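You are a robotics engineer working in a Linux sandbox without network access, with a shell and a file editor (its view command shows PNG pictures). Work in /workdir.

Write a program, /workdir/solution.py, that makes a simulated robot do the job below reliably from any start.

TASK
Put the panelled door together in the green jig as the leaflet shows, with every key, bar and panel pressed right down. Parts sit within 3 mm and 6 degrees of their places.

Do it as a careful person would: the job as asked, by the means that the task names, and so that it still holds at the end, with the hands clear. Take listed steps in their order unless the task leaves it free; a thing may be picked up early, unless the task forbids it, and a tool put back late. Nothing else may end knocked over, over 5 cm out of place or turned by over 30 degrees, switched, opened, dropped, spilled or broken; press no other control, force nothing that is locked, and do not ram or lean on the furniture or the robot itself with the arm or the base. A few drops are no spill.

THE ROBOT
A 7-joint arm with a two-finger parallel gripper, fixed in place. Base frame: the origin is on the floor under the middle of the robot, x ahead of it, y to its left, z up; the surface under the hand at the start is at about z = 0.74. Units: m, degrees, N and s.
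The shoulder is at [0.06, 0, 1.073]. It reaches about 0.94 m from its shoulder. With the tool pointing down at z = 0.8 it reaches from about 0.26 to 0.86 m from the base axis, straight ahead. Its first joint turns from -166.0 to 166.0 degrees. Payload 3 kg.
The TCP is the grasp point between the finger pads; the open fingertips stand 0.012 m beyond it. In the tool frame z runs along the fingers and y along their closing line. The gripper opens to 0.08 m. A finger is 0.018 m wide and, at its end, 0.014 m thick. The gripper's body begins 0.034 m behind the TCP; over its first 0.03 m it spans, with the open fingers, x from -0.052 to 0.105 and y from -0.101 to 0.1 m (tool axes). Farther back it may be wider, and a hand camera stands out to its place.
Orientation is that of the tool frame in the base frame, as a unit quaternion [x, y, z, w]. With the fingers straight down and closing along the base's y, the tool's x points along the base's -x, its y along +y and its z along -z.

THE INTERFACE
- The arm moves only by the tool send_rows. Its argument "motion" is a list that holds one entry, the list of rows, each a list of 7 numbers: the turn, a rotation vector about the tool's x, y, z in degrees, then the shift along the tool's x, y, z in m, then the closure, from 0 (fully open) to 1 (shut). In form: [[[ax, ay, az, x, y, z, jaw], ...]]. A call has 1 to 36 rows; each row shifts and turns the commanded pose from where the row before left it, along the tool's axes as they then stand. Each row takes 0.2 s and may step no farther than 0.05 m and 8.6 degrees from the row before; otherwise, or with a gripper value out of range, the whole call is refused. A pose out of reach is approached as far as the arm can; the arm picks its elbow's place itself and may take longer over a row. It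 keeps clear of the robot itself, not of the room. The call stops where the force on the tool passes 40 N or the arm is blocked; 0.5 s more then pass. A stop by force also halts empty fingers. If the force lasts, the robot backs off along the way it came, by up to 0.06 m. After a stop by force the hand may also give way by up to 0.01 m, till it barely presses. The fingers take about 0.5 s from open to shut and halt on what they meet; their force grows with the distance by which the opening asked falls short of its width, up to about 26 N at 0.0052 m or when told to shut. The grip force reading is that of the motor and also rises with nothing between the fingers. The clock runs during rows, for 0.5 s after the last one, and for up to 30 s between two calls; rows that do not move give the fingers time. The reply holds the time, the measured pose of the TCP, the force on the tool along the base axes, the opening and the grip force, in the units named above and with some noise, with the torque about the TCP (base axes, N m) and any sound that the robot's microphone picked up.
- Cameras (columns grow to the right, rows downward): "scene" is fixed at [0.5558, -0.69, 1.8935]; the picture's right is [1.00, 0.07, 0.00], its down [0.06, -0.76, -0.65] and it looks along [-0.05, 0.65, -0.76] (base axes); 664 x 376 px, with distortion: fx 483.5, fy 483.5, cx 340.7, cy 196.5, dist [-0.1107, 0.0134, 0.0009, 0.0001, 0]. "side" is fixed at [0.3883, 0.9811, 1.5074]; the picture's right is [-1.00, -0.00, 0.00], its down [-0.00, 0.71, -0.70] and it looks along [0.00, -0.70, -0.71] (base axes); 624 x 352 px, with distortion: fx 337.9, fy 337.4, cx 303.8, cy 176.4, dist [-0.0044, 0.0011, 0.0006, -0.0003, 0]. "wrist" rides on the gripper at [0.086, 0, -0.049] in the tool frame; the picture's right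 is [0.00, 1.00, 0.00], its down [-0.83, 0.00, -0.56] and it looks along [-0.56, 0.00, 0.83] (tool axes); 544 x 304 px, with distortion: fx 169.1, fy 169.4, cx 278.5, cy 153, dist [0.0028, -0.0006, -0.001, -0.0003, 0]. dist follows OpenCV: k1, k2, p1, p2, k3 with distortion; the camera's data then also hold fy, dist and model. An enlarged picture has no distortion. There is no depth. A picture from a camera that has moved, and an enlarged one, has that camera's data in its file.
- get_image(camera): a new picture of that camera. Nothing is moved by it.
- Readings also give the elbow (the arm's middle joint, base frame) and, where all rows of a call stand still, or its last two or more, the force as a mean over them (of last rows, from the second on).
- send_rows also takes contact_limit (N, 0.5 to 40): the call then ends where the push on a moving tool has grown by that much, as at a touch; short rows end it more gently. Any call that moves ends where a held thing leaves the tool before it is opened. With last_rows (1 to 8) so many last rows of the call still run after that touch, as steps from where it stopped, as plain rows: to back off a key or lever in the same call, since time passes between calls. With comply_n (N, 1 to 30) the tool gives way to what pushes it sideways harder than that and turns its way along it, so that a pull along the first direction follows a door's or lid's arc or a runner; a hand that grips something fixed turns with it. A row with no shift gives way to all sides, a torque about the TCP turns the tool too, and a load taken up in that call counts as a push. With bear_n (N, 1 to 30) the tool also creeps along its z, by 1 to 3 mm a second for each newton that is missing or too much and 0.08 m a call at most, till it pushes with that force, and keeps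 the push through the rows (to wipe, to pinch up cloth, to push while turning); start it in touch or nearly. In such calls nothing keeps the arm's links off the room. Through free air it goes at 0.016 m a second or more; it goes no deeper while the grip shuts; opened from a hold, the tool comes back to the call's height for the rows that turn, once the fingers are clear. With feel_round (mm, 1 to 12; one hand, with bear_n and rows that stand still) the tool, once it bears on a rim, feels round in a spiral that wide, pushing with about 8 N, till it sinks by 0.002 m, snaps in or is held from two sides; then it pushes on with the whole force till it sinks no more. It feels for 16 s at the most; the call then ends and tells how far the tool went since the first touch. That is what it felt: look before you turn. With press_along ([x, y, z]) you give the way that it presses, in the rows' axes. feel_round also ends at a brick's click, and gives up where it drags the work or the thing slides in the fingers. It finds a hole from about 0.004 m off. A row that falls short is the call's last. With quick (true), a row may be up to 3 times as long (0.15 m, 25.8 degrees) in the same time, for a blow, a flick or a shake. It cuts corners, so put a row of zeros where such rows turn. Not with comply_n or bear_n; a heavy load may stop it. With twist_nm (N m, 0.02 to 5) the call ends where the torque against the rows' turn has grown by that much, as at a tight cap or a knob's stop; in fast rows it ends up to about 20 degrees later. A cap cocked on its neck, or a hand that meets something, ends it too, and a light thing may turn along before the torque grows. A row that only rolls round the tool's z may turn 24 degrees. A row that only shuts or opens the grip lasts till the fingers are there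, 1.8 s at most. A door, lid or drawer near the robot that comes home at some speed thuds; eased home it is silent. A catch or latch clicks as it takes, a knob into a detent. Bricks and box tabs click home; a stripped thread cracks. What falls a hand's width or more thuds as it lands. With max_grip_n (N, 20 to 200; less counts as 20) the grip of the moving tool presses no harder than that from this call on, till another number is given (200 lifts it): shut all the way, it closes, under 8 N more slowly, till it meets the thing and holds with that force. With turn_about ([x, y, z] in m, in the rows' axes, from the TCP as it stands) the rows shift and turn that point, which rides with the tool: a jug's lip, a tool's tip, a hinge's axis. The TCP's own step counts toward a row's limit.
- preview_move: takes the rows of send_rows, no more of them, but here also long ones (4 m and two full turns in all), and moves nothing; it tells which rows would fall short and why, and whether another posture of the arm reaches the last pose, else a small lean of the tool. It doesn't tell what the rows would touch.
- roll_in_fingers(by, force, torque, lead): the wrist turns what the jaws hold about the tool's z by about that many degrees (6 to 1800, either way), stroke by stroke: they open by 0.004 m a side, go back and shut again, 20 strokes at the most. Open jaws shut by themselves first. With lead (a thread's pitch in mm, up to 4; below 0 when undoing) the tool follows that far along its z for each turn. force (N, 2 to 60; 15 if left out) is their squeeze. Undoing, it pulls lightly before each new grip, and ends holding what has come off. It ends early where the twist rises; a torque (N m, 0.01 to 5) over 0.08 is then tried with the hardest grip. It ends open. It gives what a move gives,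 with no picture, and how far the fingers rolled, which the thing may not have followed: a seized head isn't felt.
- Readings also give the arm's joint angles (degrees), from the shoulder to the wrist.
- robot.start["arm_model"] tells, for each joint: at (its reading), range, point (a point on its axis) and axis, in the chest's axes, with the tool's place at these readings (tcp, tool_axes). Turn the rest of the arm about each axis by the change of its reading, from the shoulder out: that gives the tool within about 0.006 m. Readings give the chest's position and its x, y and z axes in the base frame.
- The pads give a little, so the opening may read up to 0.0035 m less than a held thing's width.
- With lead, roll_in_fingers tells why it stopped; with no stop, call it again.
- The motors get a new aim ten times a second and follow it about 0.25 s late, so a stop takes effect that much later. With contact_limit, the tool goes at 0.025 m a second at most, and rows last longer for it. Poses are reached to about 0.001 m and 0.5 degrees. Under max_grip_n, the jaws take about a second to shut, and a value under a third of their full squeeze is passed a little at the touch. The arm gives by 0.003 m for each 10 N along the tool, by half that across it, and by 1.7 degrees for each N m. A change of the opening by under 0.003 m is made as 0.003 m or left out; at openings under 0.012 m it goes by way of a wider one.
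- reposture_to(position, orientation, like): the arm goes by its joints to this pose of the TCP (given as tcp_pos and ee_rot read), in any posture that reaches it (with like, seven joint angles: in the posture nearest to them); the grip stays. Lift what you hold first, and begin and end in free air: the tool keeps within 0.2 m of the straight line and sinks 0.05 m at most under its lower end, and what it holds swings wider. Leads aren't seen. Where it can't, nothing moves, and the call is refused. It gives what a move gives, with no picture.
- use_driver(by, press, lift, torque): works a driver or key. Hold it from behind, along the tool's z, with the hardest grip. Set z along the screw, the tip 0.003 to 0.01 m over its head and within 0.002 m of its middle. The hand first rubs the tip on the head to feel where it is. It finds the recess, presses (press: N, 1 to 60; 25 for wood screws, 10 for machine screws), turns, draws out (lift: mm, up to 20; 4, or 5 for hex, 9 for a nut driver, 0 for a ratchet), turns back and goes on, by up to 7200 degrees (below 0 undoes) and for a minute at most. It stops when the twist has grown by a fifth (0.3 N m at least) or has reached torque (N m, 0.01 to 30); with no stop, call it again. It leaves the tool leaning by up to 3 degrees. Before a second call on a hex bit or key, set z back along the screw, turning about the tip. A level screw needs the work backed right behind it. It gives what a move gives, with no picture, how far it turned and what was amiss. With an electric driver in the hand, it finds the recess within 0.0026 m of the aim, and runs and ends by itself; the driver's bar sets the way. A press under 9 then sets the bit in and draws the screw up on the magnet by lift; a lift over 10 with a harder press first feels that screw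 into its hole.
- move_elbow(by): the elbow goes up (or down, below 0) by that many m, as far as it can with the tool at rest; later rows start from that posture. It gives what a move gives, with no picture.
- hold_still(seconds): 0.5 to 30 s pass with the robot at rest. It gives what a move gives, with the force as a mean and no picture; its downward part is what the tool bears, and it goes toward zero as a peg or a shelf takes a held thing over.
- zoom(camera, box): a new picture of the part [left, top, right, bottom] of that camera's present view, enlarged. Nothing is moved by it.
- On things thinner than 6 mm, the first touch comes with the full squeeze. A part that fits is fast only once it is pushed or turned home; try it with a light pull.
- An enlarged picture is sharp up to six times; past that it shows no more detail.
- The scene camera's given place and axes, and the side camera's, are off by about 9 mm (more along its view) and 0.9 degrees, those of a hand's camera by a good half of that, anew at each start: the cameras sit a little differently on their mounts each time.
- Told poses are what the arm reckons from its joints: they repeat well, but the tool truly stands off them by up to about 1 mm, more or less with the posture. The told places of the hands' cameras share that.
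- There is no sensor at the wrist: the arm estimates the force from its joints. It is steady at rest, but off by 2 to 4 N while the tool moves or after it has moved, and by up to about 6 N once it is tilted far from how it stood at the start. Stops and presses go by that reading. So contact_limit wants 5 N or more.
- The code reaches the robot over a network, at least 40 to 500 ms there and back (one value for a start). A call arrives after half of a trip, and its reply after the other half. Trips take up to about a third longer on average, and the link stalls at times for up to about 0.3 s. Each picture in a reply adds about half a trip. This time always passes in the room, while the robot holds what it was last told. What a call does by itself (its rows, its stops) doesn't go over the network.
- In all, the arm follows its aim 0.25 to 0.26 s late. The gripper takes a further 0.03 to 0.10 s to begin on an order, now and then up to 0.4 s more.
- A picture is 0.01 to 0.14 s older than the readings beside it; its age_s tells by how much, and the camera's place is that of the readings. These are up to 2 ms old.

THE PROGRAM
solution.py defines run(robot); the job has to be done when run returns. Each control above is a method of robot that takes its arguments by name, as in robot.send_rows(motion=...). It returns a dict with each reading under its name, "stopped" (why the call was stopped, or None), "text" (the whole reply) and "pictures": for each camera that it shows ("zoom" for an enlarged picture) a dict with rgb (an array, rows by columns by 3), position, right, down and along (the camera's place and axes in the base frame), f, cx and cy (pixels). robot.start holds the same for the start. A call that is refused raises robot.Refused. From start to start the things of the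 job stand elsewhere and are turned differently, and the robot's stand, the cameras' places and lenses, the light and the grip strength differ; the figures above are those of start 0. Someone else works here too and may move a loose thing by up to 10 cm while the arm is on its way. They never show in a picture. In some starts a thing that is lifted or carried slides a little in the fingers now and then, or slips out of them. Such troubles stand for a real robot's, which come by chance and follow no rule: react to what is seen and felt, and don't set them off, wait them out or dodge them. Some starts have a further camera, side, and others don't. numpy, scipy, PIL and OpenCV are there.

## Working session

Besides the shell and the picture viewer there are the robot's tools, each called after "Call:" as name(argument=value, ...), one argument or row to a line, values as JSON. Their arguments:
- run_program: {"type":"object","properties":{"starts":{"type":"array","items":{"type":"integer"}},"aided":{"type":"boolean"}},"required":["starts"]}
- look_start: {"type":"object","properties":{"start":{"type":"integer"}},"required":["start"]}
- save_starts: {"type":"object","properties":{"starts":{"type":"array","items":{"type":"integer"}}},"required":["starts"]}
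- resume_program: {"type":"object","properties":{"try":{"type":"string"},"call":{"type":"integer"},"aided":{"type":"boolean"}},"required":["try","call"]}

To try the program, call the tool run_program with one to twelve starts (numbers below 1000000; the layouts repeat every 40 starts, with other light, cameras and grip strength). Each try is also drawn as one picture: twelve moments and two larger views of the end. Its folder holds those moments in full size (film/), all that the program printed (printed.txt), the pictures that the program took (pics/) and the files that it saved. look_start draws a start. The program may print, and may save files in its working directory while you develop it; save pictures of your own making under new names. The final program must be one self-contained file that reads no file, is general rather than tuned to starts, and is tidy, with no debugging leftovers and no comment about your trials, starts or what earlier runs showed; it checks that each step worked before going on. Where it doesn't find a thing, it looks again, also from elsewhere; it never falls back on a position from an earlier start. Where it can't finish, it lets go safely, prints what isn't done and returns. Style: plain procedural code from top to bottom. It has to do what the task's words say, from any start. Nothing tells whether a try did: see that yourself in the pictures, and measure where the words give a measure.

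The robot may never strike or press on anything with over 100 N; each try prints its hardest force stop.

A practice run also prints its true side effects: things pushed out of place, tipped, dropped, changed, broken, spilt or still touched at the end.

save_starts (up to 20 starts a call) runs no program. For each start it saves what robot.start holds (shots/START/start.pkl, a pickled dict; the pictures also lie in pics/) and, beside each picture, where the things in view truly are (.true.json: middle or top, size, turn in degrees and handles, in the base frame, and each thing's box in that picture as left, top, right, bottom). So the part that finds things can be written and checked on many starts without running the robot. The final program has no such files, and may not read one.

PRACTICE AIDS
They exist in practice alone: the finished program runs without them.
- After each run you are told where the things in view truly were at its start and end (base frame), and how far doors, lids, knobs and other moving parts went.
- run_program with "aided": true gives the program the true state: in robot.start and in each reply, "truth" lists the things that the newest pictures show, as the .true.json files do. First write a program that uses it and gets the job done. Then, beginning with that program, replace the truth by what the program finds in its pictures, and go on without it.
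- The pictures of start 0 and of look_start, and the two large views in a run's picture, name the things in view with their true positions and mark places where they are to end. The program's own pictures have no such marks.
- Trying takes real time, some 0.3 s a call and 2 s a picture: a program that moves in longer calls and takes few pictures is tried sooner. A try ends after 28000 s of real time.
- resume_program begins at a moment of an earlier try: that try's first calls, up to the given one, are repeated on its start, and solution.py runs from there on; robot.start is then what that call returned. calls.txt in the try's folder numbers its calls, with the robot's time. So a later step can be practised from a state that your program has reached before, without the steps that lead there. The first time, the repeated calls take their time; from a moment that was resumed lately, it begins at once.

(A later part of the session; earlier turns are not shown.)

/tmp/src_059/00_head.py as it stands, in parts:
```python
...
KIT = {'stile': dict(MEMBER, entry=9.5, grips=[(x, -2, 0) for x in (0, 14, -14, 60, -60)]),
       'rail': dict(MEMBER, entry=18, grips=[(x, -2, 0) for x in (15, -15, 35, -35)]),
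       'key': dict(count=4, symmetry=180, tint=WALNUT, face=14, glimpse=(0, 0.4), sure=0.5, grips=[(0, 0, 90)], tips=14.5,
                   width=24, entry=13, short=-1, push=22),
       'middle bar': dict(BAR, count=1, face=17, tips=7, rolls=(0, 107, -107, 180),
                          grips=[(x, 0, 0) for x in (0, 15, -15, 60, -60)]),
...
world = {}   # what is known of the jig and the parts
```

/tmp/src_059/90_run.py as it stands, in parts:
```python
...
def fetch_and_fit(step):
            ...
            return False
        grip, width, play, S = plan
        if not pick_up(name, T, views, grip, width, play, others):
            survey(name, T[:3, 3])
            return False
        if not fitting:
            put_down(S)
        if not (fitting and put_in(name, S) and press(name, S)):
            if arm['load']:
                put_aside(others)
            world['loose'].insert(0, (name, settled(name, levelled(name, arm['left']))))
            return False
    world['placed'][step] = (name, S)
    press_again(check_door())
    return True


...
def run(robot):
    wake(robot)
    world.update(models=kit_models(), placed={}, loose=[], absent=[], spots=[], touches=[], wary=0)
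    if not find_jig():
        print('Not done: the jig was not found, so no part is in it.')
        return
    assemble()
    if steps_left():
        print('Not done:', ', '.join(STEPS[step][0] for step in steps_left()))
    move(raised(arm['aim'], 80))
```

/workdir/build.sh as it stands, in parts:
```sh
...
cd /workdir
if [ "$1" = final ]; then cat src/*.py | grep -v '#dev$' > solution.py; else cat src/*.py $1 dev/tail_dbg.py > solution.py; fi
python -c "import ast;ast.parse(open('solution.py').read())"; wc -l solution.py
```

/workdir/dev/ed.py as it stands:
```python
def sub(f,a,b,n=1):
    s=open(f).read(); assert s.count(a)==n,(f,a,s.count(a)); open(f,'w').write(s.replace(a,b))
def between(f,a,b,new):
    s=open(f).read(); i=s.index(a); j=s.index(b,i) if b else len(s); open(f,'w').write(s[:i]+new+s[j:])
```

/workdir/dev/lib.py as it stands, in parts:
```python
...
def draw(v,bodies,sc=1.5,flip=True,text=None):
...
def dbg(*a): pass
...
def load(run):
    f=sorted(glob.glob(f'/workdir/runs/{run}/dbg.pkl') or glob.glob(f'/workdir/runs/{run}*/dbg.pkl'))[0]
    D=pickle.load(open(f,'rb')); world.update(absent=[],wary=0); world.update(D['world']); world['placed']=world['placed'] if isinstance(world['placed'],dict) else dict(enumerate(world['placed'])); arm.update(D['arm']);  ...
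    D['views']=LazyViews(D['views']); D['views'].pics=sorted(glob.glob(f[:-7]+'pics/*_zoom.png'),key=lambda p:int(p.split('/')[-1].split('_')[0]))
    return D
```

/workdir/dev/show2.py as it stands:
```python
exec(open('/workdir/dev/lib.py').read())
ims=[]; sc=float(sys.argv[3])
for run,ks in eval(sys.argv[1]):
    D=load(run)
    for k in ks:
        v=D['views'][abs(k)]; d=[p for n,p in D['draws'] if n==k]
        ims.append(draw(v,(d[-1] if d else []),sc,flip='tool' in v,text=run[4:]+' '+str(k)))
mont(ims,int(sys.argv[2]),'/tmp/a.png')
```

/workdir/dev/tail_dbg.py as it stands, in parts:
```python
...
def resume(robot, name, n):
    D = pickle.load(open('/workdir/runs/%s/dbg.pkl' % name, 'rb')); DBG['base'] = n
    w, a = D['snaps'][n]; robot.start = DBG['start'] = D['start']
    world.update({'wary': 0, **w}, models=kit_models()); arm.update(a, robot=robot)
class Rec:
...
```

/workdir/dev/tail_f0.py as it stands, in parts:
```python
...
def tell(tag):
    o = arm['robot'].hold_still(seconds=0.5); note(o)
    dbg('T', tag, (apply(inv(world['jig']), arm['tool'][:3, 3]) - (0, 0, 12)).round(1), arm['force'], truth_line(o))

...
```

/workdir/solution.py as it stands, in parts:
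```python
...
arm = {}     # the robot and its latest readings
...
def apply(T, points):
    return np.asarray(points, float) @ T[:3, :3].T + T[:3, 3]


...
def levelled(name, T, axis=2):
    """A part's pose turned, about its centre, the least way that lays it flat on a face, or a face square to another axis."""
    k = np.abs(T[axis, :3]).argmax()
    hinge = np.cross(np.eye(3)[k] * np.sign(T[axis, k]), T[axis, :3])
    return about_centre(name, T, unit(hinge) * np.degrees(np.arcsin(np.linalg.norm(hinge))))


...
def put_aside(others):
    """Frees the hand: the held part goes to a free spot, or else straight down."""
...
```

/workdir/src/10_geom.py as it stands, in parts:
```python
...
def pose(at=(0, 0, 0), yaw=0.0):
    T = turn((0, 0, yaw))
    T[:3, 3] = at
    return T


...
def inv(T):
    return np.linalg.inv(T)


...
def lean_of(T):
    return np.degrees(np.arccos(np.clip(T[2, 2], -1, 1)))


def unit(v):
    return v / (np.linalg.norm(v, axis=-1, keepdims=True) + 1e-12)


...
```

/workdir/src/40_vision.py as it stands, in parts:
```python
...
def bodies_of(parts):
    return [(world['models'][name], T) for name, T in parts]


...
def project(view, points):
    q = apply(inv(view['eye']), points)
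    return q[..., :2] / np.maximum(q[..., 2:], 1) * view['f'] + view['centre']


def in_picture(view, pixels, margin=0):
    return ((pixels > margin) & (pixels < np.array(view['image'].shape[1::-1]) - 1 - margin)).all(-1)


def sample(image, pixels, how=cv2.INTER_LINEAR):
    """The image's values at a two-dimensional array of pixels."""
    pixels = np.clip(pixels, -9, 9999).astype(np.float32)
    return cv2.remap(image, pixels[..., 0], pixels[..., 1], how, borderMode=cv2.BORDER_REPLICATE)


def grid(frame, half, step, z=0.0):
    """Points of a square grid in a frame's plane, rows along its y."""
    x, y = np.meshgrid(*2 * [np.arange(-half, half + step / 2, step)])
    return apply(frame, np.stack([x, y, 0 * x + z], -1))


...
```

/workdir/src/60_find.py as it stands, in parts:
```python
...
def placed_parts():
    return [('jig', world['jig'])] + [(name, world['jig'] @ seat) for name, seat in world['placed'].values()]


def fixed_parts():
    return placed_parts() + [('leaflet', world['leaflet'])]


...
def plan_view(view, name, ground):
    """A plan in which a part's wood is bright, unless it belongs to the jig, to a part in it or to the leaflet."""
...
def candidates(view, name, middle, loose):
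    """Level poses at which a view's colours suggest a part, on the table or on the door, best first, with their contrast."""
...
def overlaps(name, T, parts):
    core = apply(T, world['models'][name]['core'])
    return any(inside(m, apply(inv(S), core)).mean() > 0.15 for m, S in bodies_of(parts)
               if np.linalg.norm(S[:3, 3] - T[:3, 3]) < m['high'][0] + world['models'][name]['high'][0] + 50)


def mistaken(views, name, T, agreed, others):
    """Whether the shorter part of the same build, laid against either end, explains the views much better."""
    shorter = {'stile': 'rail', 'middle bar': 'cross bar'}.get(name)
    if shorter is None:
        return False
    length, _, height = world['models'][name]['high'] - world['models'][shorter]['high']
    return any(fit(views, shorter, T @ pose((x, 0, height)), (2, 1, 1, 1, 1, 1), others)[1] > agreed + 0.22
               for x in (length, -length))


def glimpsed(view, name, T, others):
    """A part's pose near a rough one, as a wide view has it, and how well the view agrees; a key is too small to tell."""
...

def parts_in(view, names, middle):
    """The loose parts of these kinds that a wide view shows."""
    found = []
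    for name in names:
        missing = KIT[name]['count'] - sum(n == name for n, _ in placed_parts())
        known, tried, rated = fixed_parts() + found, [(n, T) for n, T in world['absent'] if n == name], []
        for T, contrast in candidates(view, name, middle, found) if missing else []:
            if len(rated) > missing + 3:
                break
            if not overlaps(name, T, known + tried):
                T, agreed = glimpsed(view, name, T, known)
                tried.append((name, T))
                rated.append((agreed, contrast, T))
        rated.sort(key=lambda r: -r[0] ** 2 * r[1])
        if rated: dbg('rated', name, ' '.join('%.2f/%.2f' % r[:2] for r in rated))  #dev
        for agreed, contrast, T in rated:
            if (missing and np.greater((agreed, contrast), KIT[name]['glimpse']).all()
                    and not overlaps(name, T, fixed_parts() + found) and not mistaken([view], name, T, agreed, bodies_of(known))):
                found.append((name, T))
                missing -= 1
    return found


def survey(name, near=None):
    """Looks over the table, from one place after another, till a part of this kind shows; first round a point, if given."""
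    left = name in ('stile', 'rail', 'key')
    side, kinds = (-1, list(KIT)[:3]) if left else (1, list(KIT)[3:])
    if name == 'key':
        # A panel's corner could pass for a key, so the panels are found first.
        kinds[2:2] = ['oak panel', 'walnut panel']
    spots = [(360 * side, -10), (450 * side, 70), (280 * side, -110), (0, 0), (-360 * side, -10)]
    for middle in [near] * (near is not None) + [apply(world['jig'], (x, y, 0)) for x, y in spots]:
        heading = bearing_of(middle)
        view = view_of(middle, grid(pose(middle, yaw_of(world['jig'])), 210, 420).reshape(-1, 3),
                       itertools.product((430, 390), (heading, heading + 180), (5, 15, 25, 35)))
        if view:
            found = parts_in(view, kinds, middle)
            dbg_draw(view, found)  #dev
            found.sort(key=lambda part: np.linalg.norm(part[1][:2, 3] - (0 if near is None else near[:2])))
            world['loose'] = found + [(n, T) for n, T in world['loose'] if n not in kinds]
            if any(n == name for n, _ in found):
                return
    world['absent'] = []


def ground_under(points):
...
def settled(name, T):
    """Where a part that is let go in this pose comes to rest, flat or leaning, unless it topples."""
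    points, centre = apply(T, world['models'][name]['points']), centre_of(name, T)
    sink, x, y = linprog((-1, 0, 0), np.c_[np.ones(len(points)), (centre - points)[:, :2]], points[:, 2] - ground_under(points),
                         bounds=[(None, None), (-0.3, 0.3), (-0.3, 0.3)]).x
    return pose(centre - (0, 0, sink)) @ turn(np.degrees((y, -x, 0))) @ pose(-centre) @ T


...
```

```bash
cd /workdir && for s in 8 3 11; do echo "=== $s"; awk '/DROP/{buf=""} {buf=buf"\n"$0} END{print buf}' runs/059_start$s/dbg.txt | grep -E 'DROP|=====|plan|examine|rated|LOST|grip|slid|STOP|last look|Trace' | head -32 | cut -c1-150; done; grep -c DROP runs/059_*/dbg.txt
```

```text
=== 8
864|v203 DROP walnut panel [-73.97 -37.99  43.65] 96.72
869|v205 examine walnut panel [427.76 -15.18 757.75] 2.98 0.23 moved 14.26
871|v206 rated walnut panel 0.85/0.35 0.34/0.23 0.34/0.22 0.27/0.22 0.23/0.23 0.19/0.33
873|v207 rated walnut panel 0.77/0.97 0.75/0.98 0.43/0.29 0.15/0.21
877|v209 examine walnut panel [ 460.37 -528.55  747.27] 0.26 0.80 moved 1.20
877|v209 plan fit [  0.    0.   24.5   0.  180.    0. ] (34, 10)
880|v210 last look [ 460.27 -528.54  747.24] 0.26 0.86
884|v210 grip 32.80 [ 0.02  0.51 -0.56 -0.12  0.11 -0.28] [0.8 0.3 2.5]
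900|v214 examine walnut panel [458.72 365.23 747.22] 0.47 0.85 moved 1.91
900|v214 plan fit [   0.      0.     24.5  -127.28  127.28    0.  ] (34, 10)
903|v215 last look [458.52 365.12 747.55] 0.40 0.84
907|v215 grip 32.80 [ 0.66  0.51 -0.35  0.    0.   -0.08] [-0.3  0.1  1.8]
923|v219 examine walnut panel [457.68 364.54 747.19] 0.51 0.80 moved 1.62
923|v219 plan fit [   0.     0.    24.5 -180.     0.     0. ] (34, 10)
926|v220 last look [457.71 364.43 747.54] 0.34 0.76
930|v220 grip 33.00 [-0.42  0.09  0.24 -0.24  0.08  0.15] [-1.6 -0.1  2.1]
946|v224 examine walnut panel [457.63 363.75 747.25] 0.41 0.85 moved 2.30
946|v224 plan fit [  0.     0.    24.5  127.28 127.28  -0.  ] (34, 10)
949|v225 last look [457.74 363.78 747.23] 0.18 0.46
953|v225 grip 33.00 [ 0.15  0.14 -0.17  0.08 -0.08 -0.01] [-0.6 -1.   2.3]
969|v229 examine walnut panel [456.4  364.76 747.56] 0.24 0.84 moved 2.02
969|v229 plan fit [  0.    0.   24.5   0.  180.    0. ] (34, 10)
972|v230 last look [456.56 364.8  747.57] 0.16 0.72
976|v230 grip 33.00 [-0.53  0.44 -0.03  0.08  0.24  0.07] [0.8 0.  0.2]
992|v234 examine walnut panel [457.34 364.43 747.52] 0.34 0.88 moved 1.27
992|v234 plan fit [   0.      0.     24.5  -127.28  127.28    0.  ] (34, 10)
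995|v235 last look [457.36 364.37 747.62] 0.35 0.83
999|v235 grip 32.80 [ 0.21 -0.16 -0.38 -0.16  0.    0.08] [ 0.9 -0.3  1.3]
1015|v239 examine walnut panel [457.87 364.74 747.59] 0.29 0.81 moved 1.36
1015|v239 plan fit [   0.     0.    24.5 -180.     0.     0. ] (34, 10)
1018|v240 last look [458.01 364.72 747.36] 0.48 0.71
1022|v240 grip 33.00 [ 0.04  0.08  0.06  0.16 -0.   -0.02] [-0.8  0.   2.2]
=== 3
912|v205 DROP walnut panel [ 71.49 -37.16  42.31] 57.71
917|v207 examine walnut panel [523.35 363.67 767.97] 30.79 0.19 moved 9.24
919|v208 rated walnut panel 0.41/0.24 0.35/0.30 0.30/0.35 0.31/0.23 0.22/0.22
921|v209 rated walnut panel 0.25/0.21 0.19/0.22
923|v210 rated walnut panel 0.11/0.32
925|v211 rated walnut panel 0.39/0.32 0.32/0.24 0.24/0.27 0.25/0.21 0.21/0.21
927|v212 rated walnut panel 0.31/0.27 0.28/0.21 0.16/0.22
931|v214 rated walnut panel 0.21/0.21 0.18/0.22
933|v215 rated walnut panel 0.17/0.23
935|v216 rated walnut panel 0.45/0.33 0.53/0.22 0.30/0.24 0.24/0.27 0.24/0.21
937|v217 rated walnut panel 0.35/0.22 0.30/0.28 0.16/0.22
941|v219 rated walnut panel 0.25/0.21 0.22/0.22
943|v220 rated walnut panel 0.17/0.27
945|v221 rated walnut panel 0.38/0.32 0.23/0.24 0.24/0.22 0.20/0.27 0.12/0.21
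947|v222 rated walnut panel 0.36/0.23 0.31/0.27 0.25/0.21 0.17/0.22
951|v224 rated walnut panel 0.24/0.21 0.20/0.22
953|v225 rated walnut panel 0.18/0.22
955|v226 rated walnut panel 0.40/0.31 0.29/0.23 0.23/0.27 0.24/0.21 0.19/0.21
957|v227 rated walnut panel 0.34/0.29 0.29/0.22 0.25/0.21 0.16/0.22
961|v229 rated walnut panel 0.25/0.22 0.11/0.22
963|v230 rated walnut panel 0.19/0.21
965|v231 rated walnut panel 0.37/0.33 0.30/0.24 0.23/0.28 0.23/0.22 0.22/0.21
967|v232 rated walnut panel 0.27/0.22 0.23/0.28 0.15/0.22
971|v234 rated walnut panel 0.24/0.21 0.21/0.22
973|v235 rated walnut panel 0.18/0.23
975|v236 rated walnut panel 0.39/0.33 0.40/0.23 0.29/0.26 0.30/0.25 0.25/0.21
977|v237 rated walnut panel 0.31/0.28 0.27/0.22 0.15/0.21
981|v239 rated walnut panel 0.24/0.21 0.19/0.22
983|v240 rated walnut panel 0.21/0.24
985|v241 rated walnut panel 0.34/0.33 0.34/0.24 0.24/0.22 0.21/0.27 0.14/0.21
987|v242 rated walnut panel 0.28/0.28 0.24/0.22 0.15/0.22 0.10/0.20
991|v244 rated walnut panel 0.25/0.22 0.10/0.22
=== 11
674|v143 DROP oak panel [-16.94  26.13  42.03] 60.23
679|v145 examine oak panel [512.24 255.69 763.82] 25.46 0.22 moved 10.84
681|v146 rated oak panel 0.93/0.35 0.41/0.22 0.17/0.20
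681|v146 rated walnut panel 0.92/0.44 0.50/0.29 0.38/0.26 0.42/0.21 0.28/0.33 0.21/0.29 0.17/0.21
683|v147 rated oak panel 0.90/0.75 0.85/0.41 0.84/0.29 0.79/0.28 0.66/0.23
683|v147 rated walnut panel 0.81/0.97 0.79/0.98 0.53/0.97 0.29/0.26 0.30/0.23 0.23/0.21 0.14/0.29
687|v149 examine oak panel [ 746.61 -127.24  748.41] 0.65 0.75 moved 0.62
687|v149 plan fit [  0.    0.   24.5   0.  180.    0. ] (34, 10)
690|v150 last look [ 746.64 -127.04  748.93] 0.11 0.93
694|v150 grip 32.80 [ 0.08 -0.31  0.03  0.05 -0.11  0.25] [-0.9 -1.4 -0.6]
710|v154 examine oak panel [318.87 461.17 748.25] 0.68 0.86 moved 0.34
710|v154 plan fit [  0.    0.   24.5   0.  180.    0. ] (34, 10)
713|v155 last look [318.55 460.77 748.59] 0.19 0.93
717|v155 grip 33.00 [-0.09  0.14  0.39  0.11  0.04  0.3 ] [-0.4 -1.6 -0.5]
733|v159 examine oak panel [319.46 461.62 748.  ] 0.61 0.89 moved 0.33
733|v159 plan fit [  0.    0.   24.5   0.  180.    0. ] (34, 10)
736|v160 last look [319.24 461.29 748.56] 0.20 0.94
740|v160 grip 33.00 [-0.22 -0.02  0.26  0.19 -0.17  0.12] [-1.2 -1.4  0.5]
756|v164 examine oak panel [320.15 462.26 748.23] 0.50 0.88 moved 0.51
756|v164 plan fit [  0.    0.   24.5   0.  180.    0. ] (34, 10)
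759|v165 last look [320.16 462.07 748.69] 0.12 0.95
763|v165 grip 33.00 [-0.27 -0.06  0.19 -0.3   0.12 -0.13] [-1.2 -2.3  0.2]
779|v169 examine oak panel [320.84 463.15 748.58] 0.25 0.89 moved 0.81
779|v169 plan fit [  0.    0.   24.5   0.  180.    0. ] (34, 10)
782|v170 last look [321.   463.05 748.69] 0.02 0.95
786|v170 grip 32.60 [ 0.03 -0.31 -0.11 -0.17 -0.19 -0.09] [-1.  -1.1 -0.2]
802|v174 examine oak panel [321.72 464.06 748.33] 0.34 0.92 moved 0.35
802|v174 plan fit [  0.    0.   24.5   0.  180.    0. ] (34, 10)
805|v175 last look [321.68 463.74 748.7 ] 0.15 0.94
809|v175 grip 32.80 [-0.22  0.18  0.3   0.    0.   -0.12] [-0.7 -1.4  0.7]
825|v179 examine oak panel [322.42 464.54 748.18] 0.39 0.91 moved 0.38
825|v179 plan fit [  0.    0.   24.5   0.  180.    0. ] (34, 10)
runs/059_start10/dbg.txt:1
runs/059_start11/dbg.txt:4
runs/059_start13/dbg.txt:7
runs/059_start14/dbg.txt:4
runs/059_start15/dbg.txt:3
runs/059_start2/dbg.txt:4
runs/059_start3/dbg.txt:5
runs/059_start6/dbg.txt:2
runs/059_start7/dbg.txt:3
runs/059_start8/dbg.txt:7
```

```bash
cd /workdir && for s in 13 14 2 6; do echo "=== $s"; grep -B5 -A2 'STOP' runs/059_start$s/dbg.txt | cut -c1-170 | head -12; done
```

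```text
=== 13
215|v51 feel 9 short 6.60 [-3.7 -4.9  9.5] stopped in row 8: the force on the tool 
215|v51 touch 0.30
216|v51 bear 8 0.20 [-2.4 -3.7  7. ] None
217|v51 bear 15 0.20 [-4.2 -6.3 14. ] None
218|v51 bear 22 0.20 [-5.7 -8.4 21.2] None
220|v51 STOP send_rows stopped in row 1: the force on the tool passed its limit at 40 N (the readings are from after the stop); the commanded pose is now the measured one
220|v51 press 0.20
223|v52 jig 0.91 [-0.24 -0.21 -0.03]
=== 14
138|v33 last look [488.31 184.28 747.85] 0.35 0.69
139|v33 steer [-0.2  -0.51  0.    0.11]
140|v33 steer [0.5  0.39 0.   0.11]
141|v33 feel 15 short -0.25 [ 0.8  0.  -0.2] None
142|v33 grip 35.20 [ 0.18 -0.38  0.25 -0.11  0.   -0.11] [ 0.4 -0.1 -0.6]
143|v33 STOP send_rows stopped in row 4: the held thing left the tool; the commanded pose is now the measured one
143|v33 LOST rail [-324.42   23.57   42.08]
144|v33 -- call 144
--
580|v129 BAR XA (1, 2) send_rows
580|v129 rub 2.40 8 [ 0.2 -0.3 -0.2] over 1.20 [-0.6 -3.2  7.3] None
581|v129 BAR XA (1, 1) send_rows
=== 2
405|v100 steer [-0.17  0.28  0.    0.19]
406|v100 steer [-0.17 -0.22  0.    0.19]
407|v100 feel 14.88 short 0.17 [ 1.1  0.5 -3.1] None
408|v100 grip 23.10 [-0.07 -0.28 -0.37 -0.17  0.15  0.38] [-0.3 -0.3 -3.5]
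408|v100 roomiest [0.1  0.1  0.29]
410|v100 STOP reposture_to the held thing left the tool; the commanded pose is now the measured one
410|v100 LOST key [-210.52   76.84   37.69]
410|v100 -- call 410
--
680|v161 rub 1.20 8 [ 1.7  0.  -1.7] over 8.23 [ 1.  -0.9  8.6] None
681|v161 BAR XA (7, 8) send_rows
681|v161 rub 1.80 8 [ 0.5  0.2 -2. ] over 6.23 [ 2.1 -0.7  6. ] None
=== 6
60|v19 last look [216.59 577.12 748.81] 0.29 0.84
61|v19 steer [-0.2   0.41  0.    0.1 ]
62|v19 steer [-0.2   0.21  0.    0.1 ]
63|v19 feel 15 short -0.01 [-0.4 -1.4  1. ] None
64|v19 grip 35.50 [ 0.06 -0.28 -0.09 -0.36 -0.02 -0.1 ] [-0.2 -1.6  1.2]
65|v19 STOP send_rows stopped in row 4: the held thing left the tool; the commanded pose is now the measured one
65|v19 LOST stile [-444.78   45.28   36.43]
65|v19 -- call 65
--
497|v105 rub 1.20 8 [ 0.6 -0.1 -1.3] over 8.91 [-2.3 -4.   6.4] None
498|v105 BAR XA (7, 8) send_rows
498|v105 rub 1.80 8 [ 0.2 -0.1 -2.5] over 6.41 [-1.7 -3.7  7.7] None
```

```bash
cd /workdir && for s in 14 2 6; do echo "=== $s"; grep -B4 -A1 'STOP.*40 N' runs/059_start$s/dbg.txt | cut -c1-150 | head -12; done; grep -l 'STOP.*40 N' runs/0[345]*/dbg.txt | wc -l; python dev/show2.py "[('059_start8',[204,206]),('059_start3',[206,208]),('059_start11',[144,146])]" 2 1.3
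```

```text
=== 14
580|v129 rub 2.40 8 [ 0.2 -0.3 -0.2] over 1.20 [-0.6 -3.2  7.3] None
581|v129 BAR XA (1, 1) send_rows
581|v129 bear 15 1.40 [-1.7 -2.6 15.5] None
582|v129 rub 1.20 15 [ 0.4  0.7 -0.3] over 0.90 [-0.6 -1.4 16.2] None
583|v129 STOP send_rows stopped in row 3: the force on the tool passed its limit at 40 N (the readings are from after the stop); the commanded pose is
583|v129 BAR S- (0, 0, 0) send_rows
=== 2
681|v161 BAR XA (7, 8) send_rows
681|v161 rub 1.80 8 [ 0.5  0.2 -2. ] over 6.23 [ 2.1 -0.7  6. ] None
682|v161 BAR XA (5, 6) send_rows
682|v161 rub 2.40 8 [ 1.3 -0.1 -2.1] over 4.13 [ 1.1 -0.3  5.5] None
683|v161 STOP send_rows stopped in row 3: the force on the tool passed its limit at 40 N (the readings are from after the stop); the commanded pose is
683|v161 BAR XA (0, 0) send_rows
=== 6
498|v105 BAR XA (7, 8) send_rows
498|v105 rub 1.80 8 [ 0.2 -0.1 -2.5] over 6.41 [-1.7 -3.7  7.7] None
499|v105 BAR XA (5, 6) send_rows
499|v105 rub 2.40 8 [ 0.5 -0.4 -2.1] over 4.31 [ 1.7 -2.4  6.3] None
500|v105 STOP send_rows stopped in row 3: the force on the tool passed its limit at 40 N (the readings are from after the stop); the commanded pose is
500|v105 BAR S- (0, 3, 4) send_rows
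15
```

View /tmp/a.png

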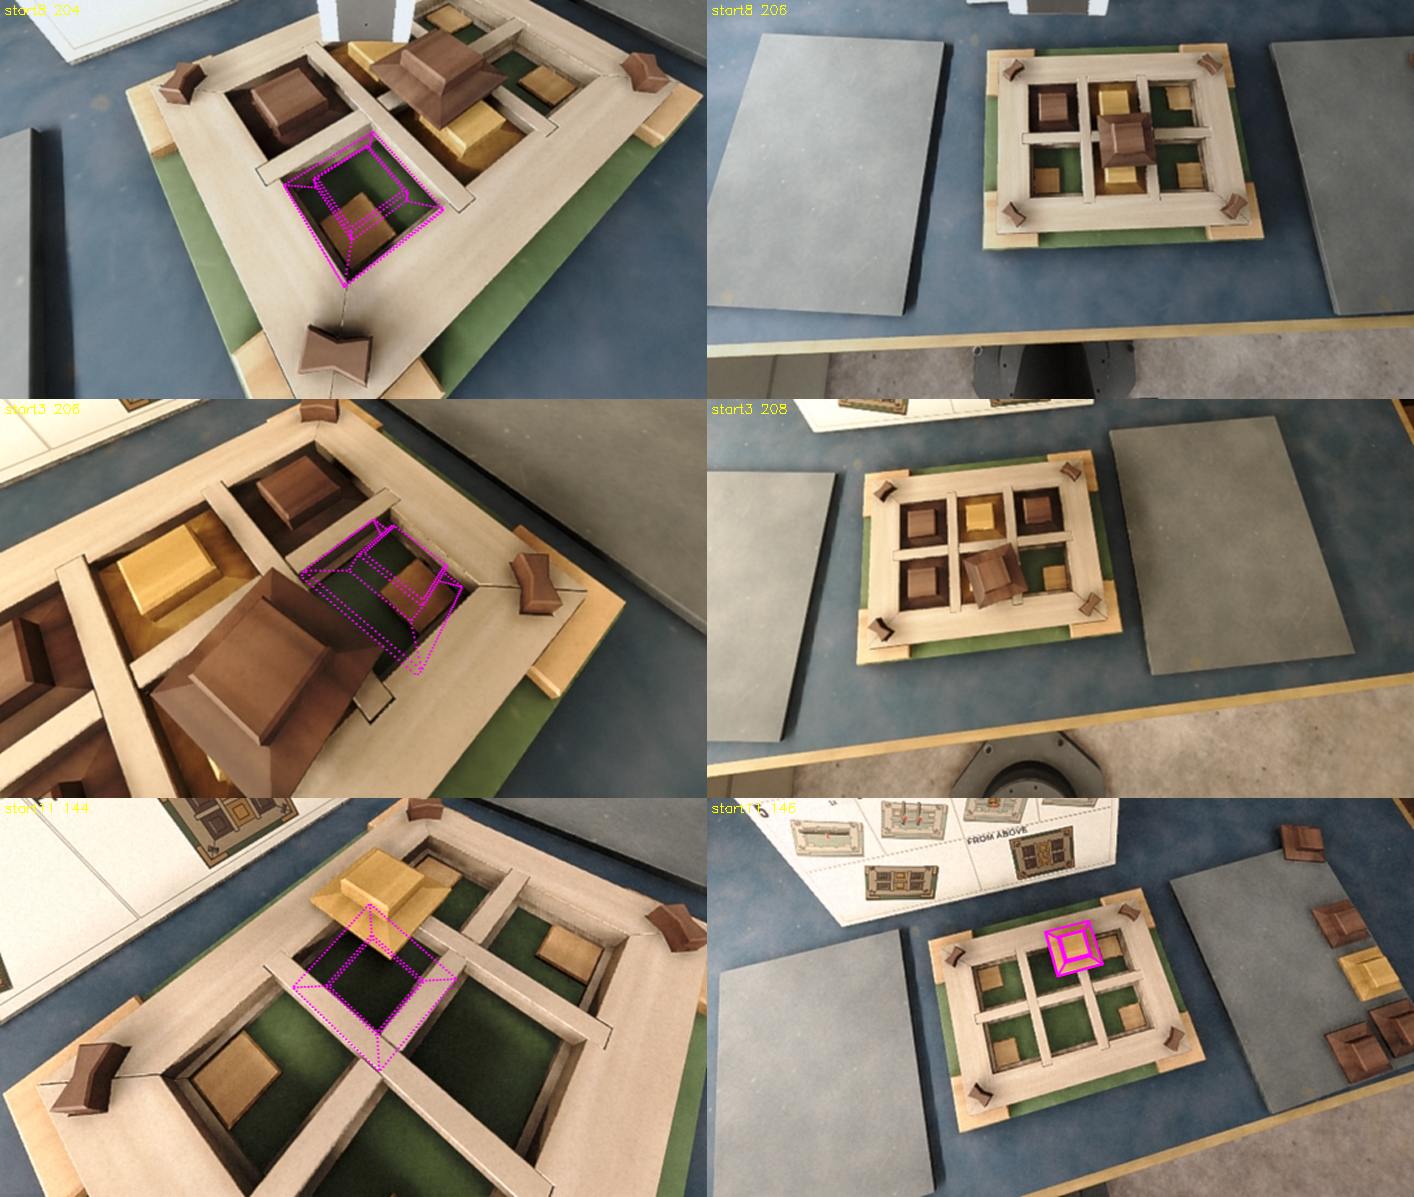

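```bash
cd /workdir && cat dev/lib.py | head -50; cat dev/t_surv2.py
```

```text
import glob,pickle,sys,time,json
for f in sorted(glob.glob('/workdir/src/*.py')): exec(compile(open(f).read(),f,'exec'))
sys.path.insert(0,'/workdir/dev'); from mont import mont
np.set_printoptions(suppress=True,linewidth=200,precision=2)
world['models']=kit_models()
def draw(v,bodies,sc=1.5,flip=True,text=None):
    im=cv2.resize(np.ascontiguousarray(v['image'].clip(0,255).astype(np.uint8)[...,::-1]),None,fx=sc,fy=sc,interpolation=cv2.INTER_CUBIC)
    B=[(world['models'][n] if isinstance(n,str) else n,T) for n,T in bodies]
    for k,(m,T) in enumerate(B):
        uv=edges_of(v,m,T,B[:k]+B[k+1:])[1]
        for u in ((uv+.5)*sc-.5): cv2.circle(im,(int(round(u[0]*16)),int(round(u[1]*16))),8,(255,0,255),-1,cv2.LINE_AA,4)
    im=np.ascontiguousarray(im[::-1,::-1]) if flip else im
    if text: cv2.putText(im,text,(4,14),0,0.45,(0,255,255),1)
    return im
def survey_views(s):
    st=pickle.load(open(f'/workdir/shots/{s}/start.pkl','rb')); note(st)
    arm['told mount']=arm['mount']=inv(arm['tool'])@told_pose(st['pictures']['wrist']); arm['offset']=np.zeros(3)
    J,L=pickle.load(open(f'/workdir/runs/009_start{s}/log.pkl','rb')); V=[]
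    for v in L:
        w=dict(image=v['rgb'].astype(np.float32),f=v['f'],centre=v['c'],told=v['told'],eye=v['told'],fingers=[],tag=v['tag'],reading=v['tool'],opening=v['opening'])
        if v['tag']!='scene': mount_view(w)
        V.append(w)
    return V
S12=[0,1,6,11,12,15,17,18,21,26,31,35]
def truth(s):
    out={}
    for c in ('scene','side','wrist'):
        for t in json.load(open(f'/workdir/shots/{s}/pics/000_{c}.true.json'))['things']: out[(t['name'],tuple(t['centre']))]=t
    return list(out.values())
NAME={'short mitred rail':'rail','long middle bar':'middle bar','butterfly key':'key','oak panel':'oak panel','long mitred stile':'stile','short cross bar':'cross bar','walnut panel':'walnut panel'}
def views32():
    P=pickle.load(open('/workdir/runs/008_start32/pics.pkl','rb')); X,B,E=pickle.load(open('/workdir/dev/ba3.pkl','rb'))[:3]
    V=[dict(image=p['rgb'].astype(np.float32),f=p['f'],centre=np.array([p['cx'],p['cy']])-.5,eye=told_pose(p)@twist(e)@X['X'],fingers=[],tag=p['tag']) for p,e in zip(P,E)]
    N={'cross':'cross bar','middle':'middle bar','panel':'oak panel'}
    return V,[(N.get(n,n),T) for n,T in B]
def dbg(*a): pass
dbg_view=dbg_draw=dbg_snap=dbg
class LazyViews(list):
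    def __getitem__(s,n):
        v=list.__getitem__(s,n)
        if 'fingers' not in v:
            v['image']=v['image'].astype(np.float32) if 'image' in v else cv2.imread(s.pics[n])[...,::-1].astype(np.float32)
            if 'reading' in v: mount_view(v)
            else: v['fingers']=[]
        return v
def load(run):
    f=sorted(glob.glob(f'/workdir/runs/{run}/dbg.pkl') or glob.glob(f'/workdir/runs/{run}*/dbg.pkl'))[0]
    D=pickle.load(open(f,'rb')); world.update(absent=[],wary=0); world.update(D['world']); world['placed']=world['placed'] if isinstance(world['placed'],dict) else dict(enumerate(world['placed'])); arm.update(D['arm']); arm['model']['shoulder']=(arm['model']['chest']+arm['model']['point'][0])[:2]
    D['views']=LazyViews(D['views']); D['views'].pics=sorted(glob.glob(f[:-7]+'pics/*_zoom.png'),key=lambda p:int(p.split('/')[-1].split('_')[0]))
    return D
exec(open('/workdir/dev/lib.py').read())
import re,os
for run in sys.argv[1:]:
    D=load(run); txt=open(f'/workdir/runs/{run}/dbg.txt').read(); out=run; seen=set()
    zooms=[o for k,a,o in D['log'] if k=='zoom']
    for m in re.finditer(r'^(\d+)\|v(\d+) rated (\w+)',txt,re.M):
        vn=int(m.group(2))
        if vn in seen: continue
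        seen.add(vn)
        if len(seen)>int(os.environ.get('N',3)): break
        n=max(int(x) for x in re.findall(r'-- call (\d+)',txt[:m.start()])); world.update(D['snaps'][n][0]); world['absent']=[]
        kinds=list(KIT)[:3] if m.group(3) in('stile','rail','key') else list(KIT)[3:]
        if m.group(3)=='key': kinds[2:2]=['oak panel','walnut panel']
        v=D['views'][vn]; e=v['eye']; w=e[:3,:3]@unit(np.array([0,-.2,1])); mid=e[:3,3]+w*(754-e[2,3])/w[2]
        t0=time.time(); f=parts_in(v,kinds,mid)
        t=zooms[vn]['truth']; t=t['things'] if isinstance(t,dict) else t
        T=[(NAME[x['name']],np.array(x['centre'])*1000) for x in t if x['name'] in NAME]
        errs=[(nm,min([np.linalg.norm((centre_of(nm,S)-c)[:2]) for k,c in T if k==nm]+[999])) for nm,S in f]
        out+=' | v%d n%d %.0fs '%(vn,len(f),time.time()-t0)+' '.join('%s:%.0f'%(a[:4],b) for a,b in errs if b>8)
    print(out,flush=True)
```

```bash
cd /workdir && export OMP_NUM_THREADS=1 && cat > dev/t_hue.py <<'EOF'
exec(open('/workdir/dev/lib.py').read())
import re,os
rows=[]
for f in sorted(glob.glob('/workdir/runs/0[345]*/dbg.pkl')):
    run=f.split('/')[-2]
    try: D=load(run)
    except Exception: continue
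    if len(D['views'].pics)!=len(D['views']): continue
    got={'oak panel':[], 'walnut panel':[]}
    for vn,parts in D['draws']:
        if len(parts)>6 and parts[0][0]!='jig' and any('panel' in n for n,_ in parts) and not any(n=='jig' for n,_ in parts):
            v=D['views'][vn]
            for n,T in parts:
                if n in got:
                    px=project(v,grid(T,12,4,20))
                    if in_picture(v,px,2).all(): got[n].append(np.log(np.median(sample(v['image'],px).reshape(-1,3),0)+8))
    if all(got.values()):
        r=[]
        for n in got:
            a=np.array(got[n]); d=a@(-1,2,-1); r+=[d.min(),d.max()]
        rows.append(r); 
rows=np.array(rows); print(len(rows)); print('oak min sorted',np.sort(rows[:,0])[:15]); print('walnut max sorted',np.sort(rows[:,3])[::-1][:15]); print(np.median(rows,0))
EOF
timeout 550 python dev/t_hue.py
```

```text
52
oak min sorted [0.16 0.16 0.16 0.17 0.22 0.23 0.24 0.25 0.25 0.26 0.26 0.26 0.26 0.27 0.28]
walnut max sorted [ 0.    0.   -0.   -0.01 -0.01 -0.02 -0.02 -0.02 -0.03 -0.04 -0.04 -0.04 -0.05 -0.06 -0.06]
[ 0.31  0.37 -0.18 -0.08]
```

```bash
cd /workdir && export OMP_NUM_THREADS=1 && cat > /tmp/t.py <<'EOF'
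exec(open('/workdir/dev/lib.py').read())
ims=[]
for run,call,vn,name in (('059_start3',912,208,'walnut panel'),('059_start8',864,206,'walnut panel'),('059_start11',674,146,'oak panel')):
    D=load(run); n=min(k for k in D['snaps'] if k>=call); world.update(D['snaps'][n][0]); world['absent']=[]
    v=D['views'][vn]; e=v['eye']; w=e[:3,:3]@unit(np.array([0,-.2,1])); mid=e[:3,3]+w*(754-e[2,3])/w[2]
    C=list(itertools.islice(candidates(v,name,mid,[]),6)); G=[]
    for T,c in C:
        S,a=glimpsed(v,name,T,fixed_parts()); G.append((name,S))
        print(run,(inv(world['jig'])@T)[:3,3],round(lean_of(T)),'c %.2f'%c,'a %.2f'%a,(inv(world['jig'])@S)[:3,3],round(lean_of(S)),overlaps(name,T,fixed_parts()),overlaps(name,S,fixed_parts()))
    ims.append(draw(v,G,1.2))
    p=plan_view(v,name,grid(pose((*mid[:2],752)),250,1.37)); ims.append(cv2.resize(cv2.cvtColor(np.uint8(np.clip(p[::-1]*150+100,0,255)),cv2.COLOR_GRAY2BGR),(ims[-1].shape[0],)*2))
cv2.imwrite('/tmp/a.png',np.vstack([np.hstack(ims[k:k+2]) for k in (0,2,4)]))
EOF
python /tmp/t.py
```

```text
059_start3 [-75.92  38.8   17.98] 2 c 0.39 a 0.73 [-71.81  35.88  17.24] 2 True True
059_start3 [ 25.8  -32.52  20.64] 9 c 0.34 a 0.27 [ 32.26 -37.01  19.72] 9 False False
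059_start3 [-75.68 -30.84  18.  ] 0 c 0.32 a 0.72 [-71.78 -36.95  17.49] 0 True True
059_start3 [127.48  87.88  18.59] 15 c 0.30 a 0.32 [130.91  85.24  18.57] 14 False False
059_start3 [127.54 -90.26  18.42] 17 c 0.24 a 0.21 [129.56 -88.08  19.34] 14 False False
059_start3 [ 24.99 -46.75  22.16] 6 c 0.23 a 0.88 [ 13.83 -37.9   23.49] 7 False False
059_start8 [12.96 -6.06 25.  ] 11 c 0.35 a 0.81 [ 6.09 -7.11 26.13] 11 False False
059_start8 [24.77 -2.06 23.19] 10 c 0.33 a 0.35 [18.17 -6.1  24.05] 10 False False
059_start8 [-78.43 -37.08  11.85] 13 c 0.32 a 0.25 [-75.15 -35.65  10.86] 13 False False
059_start8 [-87.78 -38.53  17.81] 1 c 0.29 a 0.22 [-86.41 -51.05  17.86] 1 False False
059_start8 [123.06 -89.55  18.4 ] 15 c 0.25 a 0.35 [121.52 -88.51  19.29] 14 False False
059_start8 [123.7   87.82  18.08] 13 c 0.24 a 0.31 [121.48  87.84  18.02] 13 False False
059_start11 [34.61 56.04 18.05] 0 c 0.35 a 0.93 [34.07 56.67 18.3 ] 0 False False
059_start11 [124.06  88.52  18.2 ] 14 c 0.22 a 0.34 [123.15  92.02  17.64] 14 False False
059_start11 [33.25 86.69 18.04] 0 c 0.21 a 0.62 [34.32 72.54 18.01] 0 False False
059_start11 [239.17  94.22  -6.59] 0 c 0.20 a 0.17 [238.98 104.32  -6.64] 0 False False
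```

View /tmp/a.png

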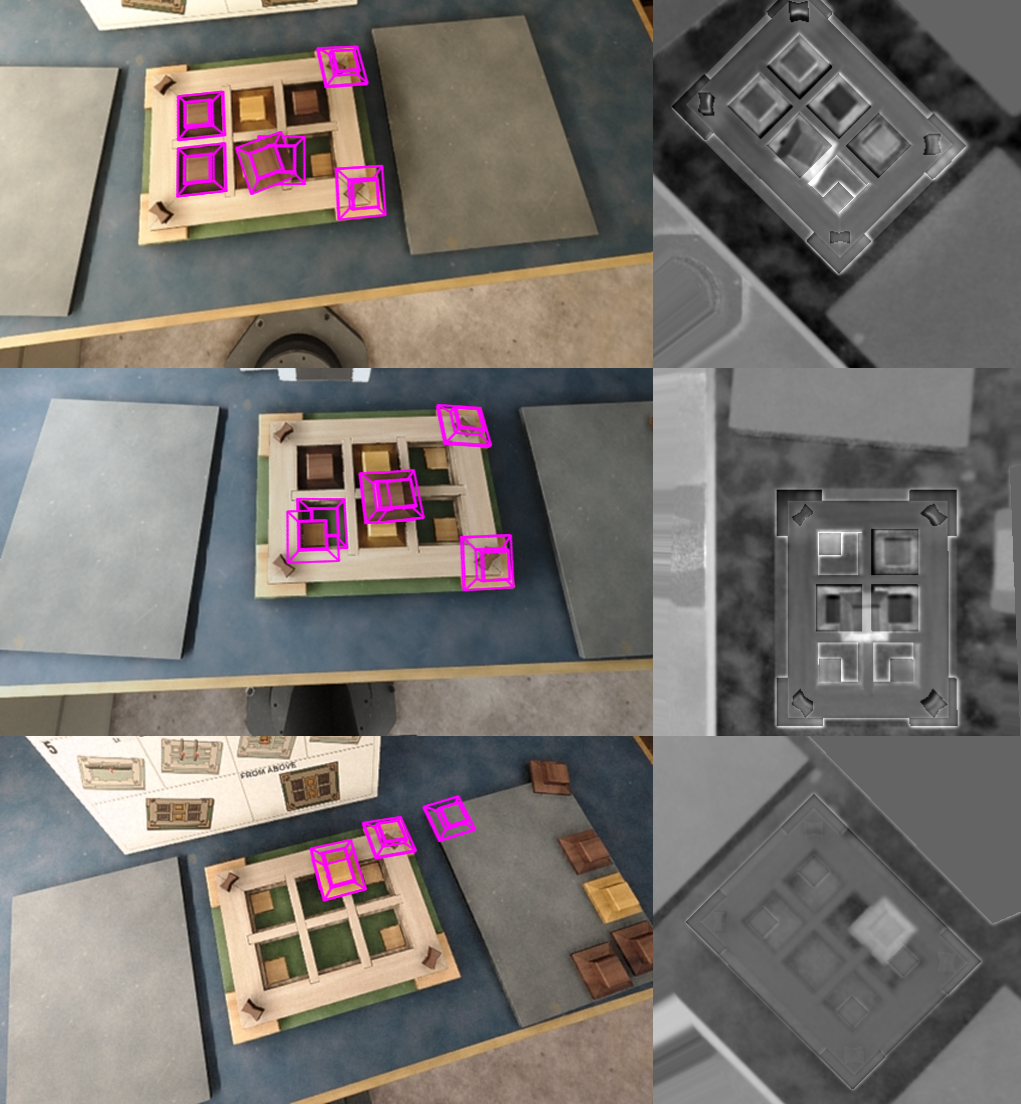

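```bash
cd /workdir && export OMP_NUM_THREADS=1 && cat > /tmp/e.py <<'EOF'
exec(open('dev/ed.py').read())
f = 'src/60_find.py'
sub(f, '''    """Whether the shorter part of the same build, laid against either end, explains the views much better."""
''', '''    """Whether the views are much better explained by the other wood, or by a shorter part laid against either end."""
    if 'panel' in name:
        colour = np.median([sample(view['image'], project(view, grid(T, 12, 4, 20))) for view in views], (0, 1, 2))
        return (np.log(colour + 8) @ (-1, 2, -1) > 0.08) != (name == 'oak panel')
''')
between(f, 'def parts_in(', 'def survey(', '''def parts_in(view, names, middle):
    """The loose parts of these kinds that a wide view shows."""
    found = []
    for name in names:
        missing = KIT[name]['count'] - sum(n == name for n, _ in placed_parts())
        known, taken, likely = fixed_parts() + found, [(n, T) for n, T in world['absent'] if n == name], []
        spots = ((T, contrast) for T, contrast in candidates(view, name, middle, found) if not overlaps(name, T, known + taken))
        for T, contrast in itertools.islice(spots, missing + 7) if missing else ():
            T, agreed = glimpsed(view, name, T, known)
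            dbg('rated', name, '%.2f/%.2f' % (agreed, contrast))  #dev
            # On the door a panel's colour hardly stands out, so there its edges have to tell.
            if np.greater((agreed, contrast), KIT[name]['glimpse']).all() or 'panel' in name and agreed > 0.6:
                taken.append((name, T))
                likely.append((agreed, contrast, T))
                if len(likely) > missing + 2:
                    break
        for agreed, _, T in sorted(likely, key=lambda spot: -spot[0] ** 2 * spot[1]):
            if missing and not overlaps(name, T, fixed_parts() + found) and not mistaken([view], name, T, agreed, bodies_of(known)):
                found.append((name, T))
                missing -= 1
    return found


''')
EOF
python /tmp/e.py; cat > /tmp/t.py <<'EOF'
exec(open('/workdir/dev/lib.py').read())
for run,call,vns in (('059_start3',912,(208,211,216,221)),('059_start8',864,(206,207)),('059_start11',674,(146,147))):
    D=load(run); n=min(k for k in D['snaps'] if k>=call); world.update(D['snaps'][n][0]); world['absent']=[]
    for vn in vns:
        v=D['views'][vn]; e=v['eye']; w=e[:3,:3]@unit(np.array([0,-.2,1])); mid=e[:3,3]+w*(754-e[2,3])/w[2]
        t0=time.time(); f=parts_in(v,list(KIT)[3:],mid)
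        print(run,vn,'%.1fs'%(time.time()-t0),[(n[:3],(inv(world['jig'])@T)[:3,3].round().tolist()) for n,T in f])
EOF
python /tmp/t.py; (python dev/t_surv2.py 059_start{2,3,6,7,8} > /tmp/s1.txt & python dev/t_surv2.py 059_start{10,11,13,14,15} > /tmp/s2.txt; wait); cat /tmp/s1.txt /tmp/s2.txt
```

```text
059_start3 208 1.7s [('wal', [14.0, -38.0, 23.0])]
059_start3 211 1.3s []
059_start3 216 1.5s []
059_start3 221 1.3s []
059_start8 206 1.4s [('wal', [6.0, -7.0, 26.0])]
059_start8 207 0.9s [('wal', [437.0, 71.0, -6.0]), ('wal', [439.0, -5.0, -6.0])]
059_start11 146 1.9s [('oak', [34.0, 57.0, 18.0])]
059_start11 147 1.9s [('oak', [428.0, -78.0, -6.0]), ('wal', [436.0, 130.0, -6.0]), ('wal', [358.0, -165.0, -7.0]), ('wal', [431.0, -154.0, -7.0]), ('wal', [426.0, -15.0, -7.0])]
059_start2 | v9 n8 5s key:82 key:67 | v29 n6 3s rail:152 key:605 key:646 key:148 key:729 | v37 n5 3s key:82 key:67
059_start3 | v9 n8 5s key:45 | v29 n5 3s key:175 key:577 key:747 key:716 | v37 n5 2s key:45
059_start6 | v9 n8 5s key:10 key:46 | v32 n6 3s key:47 key:122 | v51 n3 6s midd:414 cros:59 cros:215
059_start7 | v9 n8 4s key:57 key:11 | v60 n3 5s midd:463 cros:390 cros:331 | v76 n3 5s midd:487 cros:512 cros:642
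059_start8 | v9 n8 5s key:45 | v22 n6 5s key:219 key:45 key:237 | v32 n4 3s key:170 key:487 key:704 key:271
059_start10 | v9 n8 5s key:45 | v66 n9 5s waln:10 | v74 n3 6s cros:119
059_start11 | v9 n8 5s key:11 key:56 | v29 n6 3s rail:289 key:702 key:698 key:693 key:665 | v37 n5 2s key:12 key:55
059_start13 | v9 n8 5s key:47 | v15 n8 5s rail:27 key:47 | v23 n7 5s key:47
059_start14 | v9 n8 5s key:51 | v67 n3 6s midd:452 cros:505 cros:177 | v72 n1 2s key:132
059_start15 | v9 n8 5s key:42 | v34 n5 2s key:42 | v52 n3 6s midd:413 cros:410 cros:214
```

```bash
cd /workdir && export OMP_NUM_THREADS=1 && sed 's#/workdir/src/#/tmp/src_059/#' dev/lib.py > /tmp/lib_old.py && sed 's#/workdir/dev/lib.py#/tmp/lib_old.py#' dev/t_surv2.py > /tmp/t_old.py && (python /tmp/t_old.py 059_start{2,3,6,7,8} > /tmp/s1.txt & python /tmp/t_old.py 059_start{10,11,13,14,15} > /tmp/s2.txt; wait); cat /tmp/s1.txt /tmp/s2.txt; grep -E '\|v(2[6-9]|3[0-9]) (DROP|LOST|examine|rated|=====)' runs/059_start2/dbg.txt | cut -c1-140
```

```text
059_start2 | v9 n8 4s key:82 key:67 | v29 n5 2s key:605 key:646 key:148 key:729 | v37 n5 2s key:82 key:67
059_start3 | v9 n8 4s key:45 | v29 n5 2s key:175 key:577 key:747 key:716 | v37 n5 2s key:45
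059_start6 | v9 n8 4s key:10 key:46 | v32 n6 3s key:47 key:122 | v51 n3 6s midd:414 cros:59 cros:215
059_start7 | v9 n8 4s key:57 key:11 | v60 n3 6s midd:463 cros:224 cros:390 | v76 n3 5s midd:487 cros:512 cros:642
059_start8 | v9 n8 4s key:45 | v22 n7 4s rail:388 key:219 key:45 key:237 | v32 n4 2s key:170 key:487 key:704 key:271
059_start10 | v9 n8 4s key:45 | v66 n9 5s waln:10 | v74 n3 7s cros:119
059_start11 | v9 n8 4s key:11 key:56 | v29 n5 3s key:702 key:698 key:693 key:665 | v37 n5 2s key:12 key:55
059_start13 | v9 n8 4s key:47 | v15 n8 5s rail:27 key:47 | v23 n7 4s key:47
059_start14 | v9 n8 4s key:51 | v67 n3 6s midd:452 cros:505 cros:177 | v72 n1 2s key:132
059_start15 | v9 n8 4s key:42 | v34 n5 2s key:42 | v52 n3 7s midd:413 cros:410 cros:214
104|v26 DROP rail [135.92  -5.78  41.72] 41.90
109|v28 examine rail [625.34  91.64 778.37] 19.77 0.28 moved 16.70
111|v29 rated rail 0.95/0.56 0.32/0.76 0.40/0.41 0.34/0.50 0.31/0.45 0.32/0.41
111|v29 rated key 1.00/0.60 1.00/0.55 1.00/0.53 1.00/0.51 1.00/0.50 1.00/0.50 1.00/0.50 1.00/0.49
115|v31 examine rail [607.9  132.93 772.37] 1.14 0.87 moved 0.76
152|v36 ===== 3 rail
154|v37 rated rail 0.87/0.51 0.32/0.42 0.28/0.44 0.24/0.56 0.29/0.34
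154|v37 rated key 1.00/0.63 1.00/0.62 1.00/0.57 1.00/0.54 1.00/0.51 1.00/0.40 1.00/0.38 1.00/0.35
158|v39 examine rail [352.63 405.88 747.84] 0.39 0.91 moved 1.18
```

```bash
cd /workdir && export OMP_NUM_THREADS=1 && cat > /tmp/e.py <<'EOF'
exec(open('dev/ed.py').read())
f = 'src/60_find.py'
sub(f, '''    for middle in [near] * (near is not None) + [apply(world['jig'], (x, y, 0)) for x, y in spots]:
''', '''    # After a search in vain, the next one looks from other places.
    aside = apply(pose(yaw=137 * world['misses']), (70, 0, 0)) * (world['misses'] > 0)
    for middle in [near] * (near is not None) + [apply(world['jig'], aside + (x, y, 0)) for x, y in spots]:
''')
sub(f, '''                return
    world['absent'] = []
''', '''                world['misses'] = 0
                return
    world.update(absent=[], misses=world['misses'] + 1)
''')
f = 'src/90_run.py'
sub(f, '''            if arm['load']:
                put_aside(others)
            world['loose'].insert(0, (name, settled(name, levelled(name, arm['left']))))
''', '''            blocked = fitting and arm['load']
            if arm['load']:
                put_aside(others)
            world['loose'].insert(0, (name, settled(name, levelled(name, arm['left']))))
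            if blocked:
                # A fallen part may lie across the seat.
                survey(name, (world['jig'] @ S)[:3, 3])
''')
sub(f, "touches=[], wary=0)", "touches=[], wary=0, misses=0)")
sub('dev/tail_dbg.py', "{'wary': 0, **w}", "{'wary': 0, 'misses': 0, **w}")
EOF
python /tmp/e.py; sed -n '/^def survey/,/^def ground/p' src/60_find.py; ./build.sh final;  awk 'length>130{print FILENAME":"FNR": "length}' solution.py; ./build.sh dev/tail_drop.py
```

```text
def survey(name, near=None):
    """Looks over the table, from one place after another, till a part of this kind shows; first round a point, if given."""
    left = name in ('stile', 'rail', 'key')
    side, kinds = (-1, list(KIT)[:3]) if left else (1, list(KIT)[3:])
    if name == 'key':
        # A panel's corner could pass for a key, so the panels are found first.
        kinds[2:2] = ['oak panel', 'walnut panel']
    spots = [(360 * side, -10), (450 * side, 70), (280 * side, -110), (0, 0), (-360 * side, -10)]
    # After a search in vain, the next one looks from other places.
    aside = apply(pose(yaw=137 * world['misses']), (70, 0, 0)) * (world['misses'] > 0)
    for middle in [near] * (near is not None) + [apply(world['jig'], aside + (x, y, 0)) for x, y in spots]:
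        heading = bearing_of(middle)
        view = view_of(middle, grid(pose(middle, yaw_of(world['jig'])), 210, 420).reshape(-1, 3),
                       itertools.product((430, 390), (heading, heading + 180), (5, 15, 25, 35)))
        if view:
            found = parts_in(view, kinds, middle)
            dbg_draw(view, found)  #dev
            found.sort(key=lambda part: np.linalg.norm(part[1][:2, 3] - (0 if near is None else near[:2])))
            world['loose'] = found + [(n, T) for n, T in world['loose'] if n not in kinds]
            if any(n == name for n, _ in found):
                world['misses'] = 0
                return
    world.update(absent=[], misses=world['misses'] + 1)


def ground_under(points):
1644 solution.py
solution.py:923: 132
1773 solution.py
```

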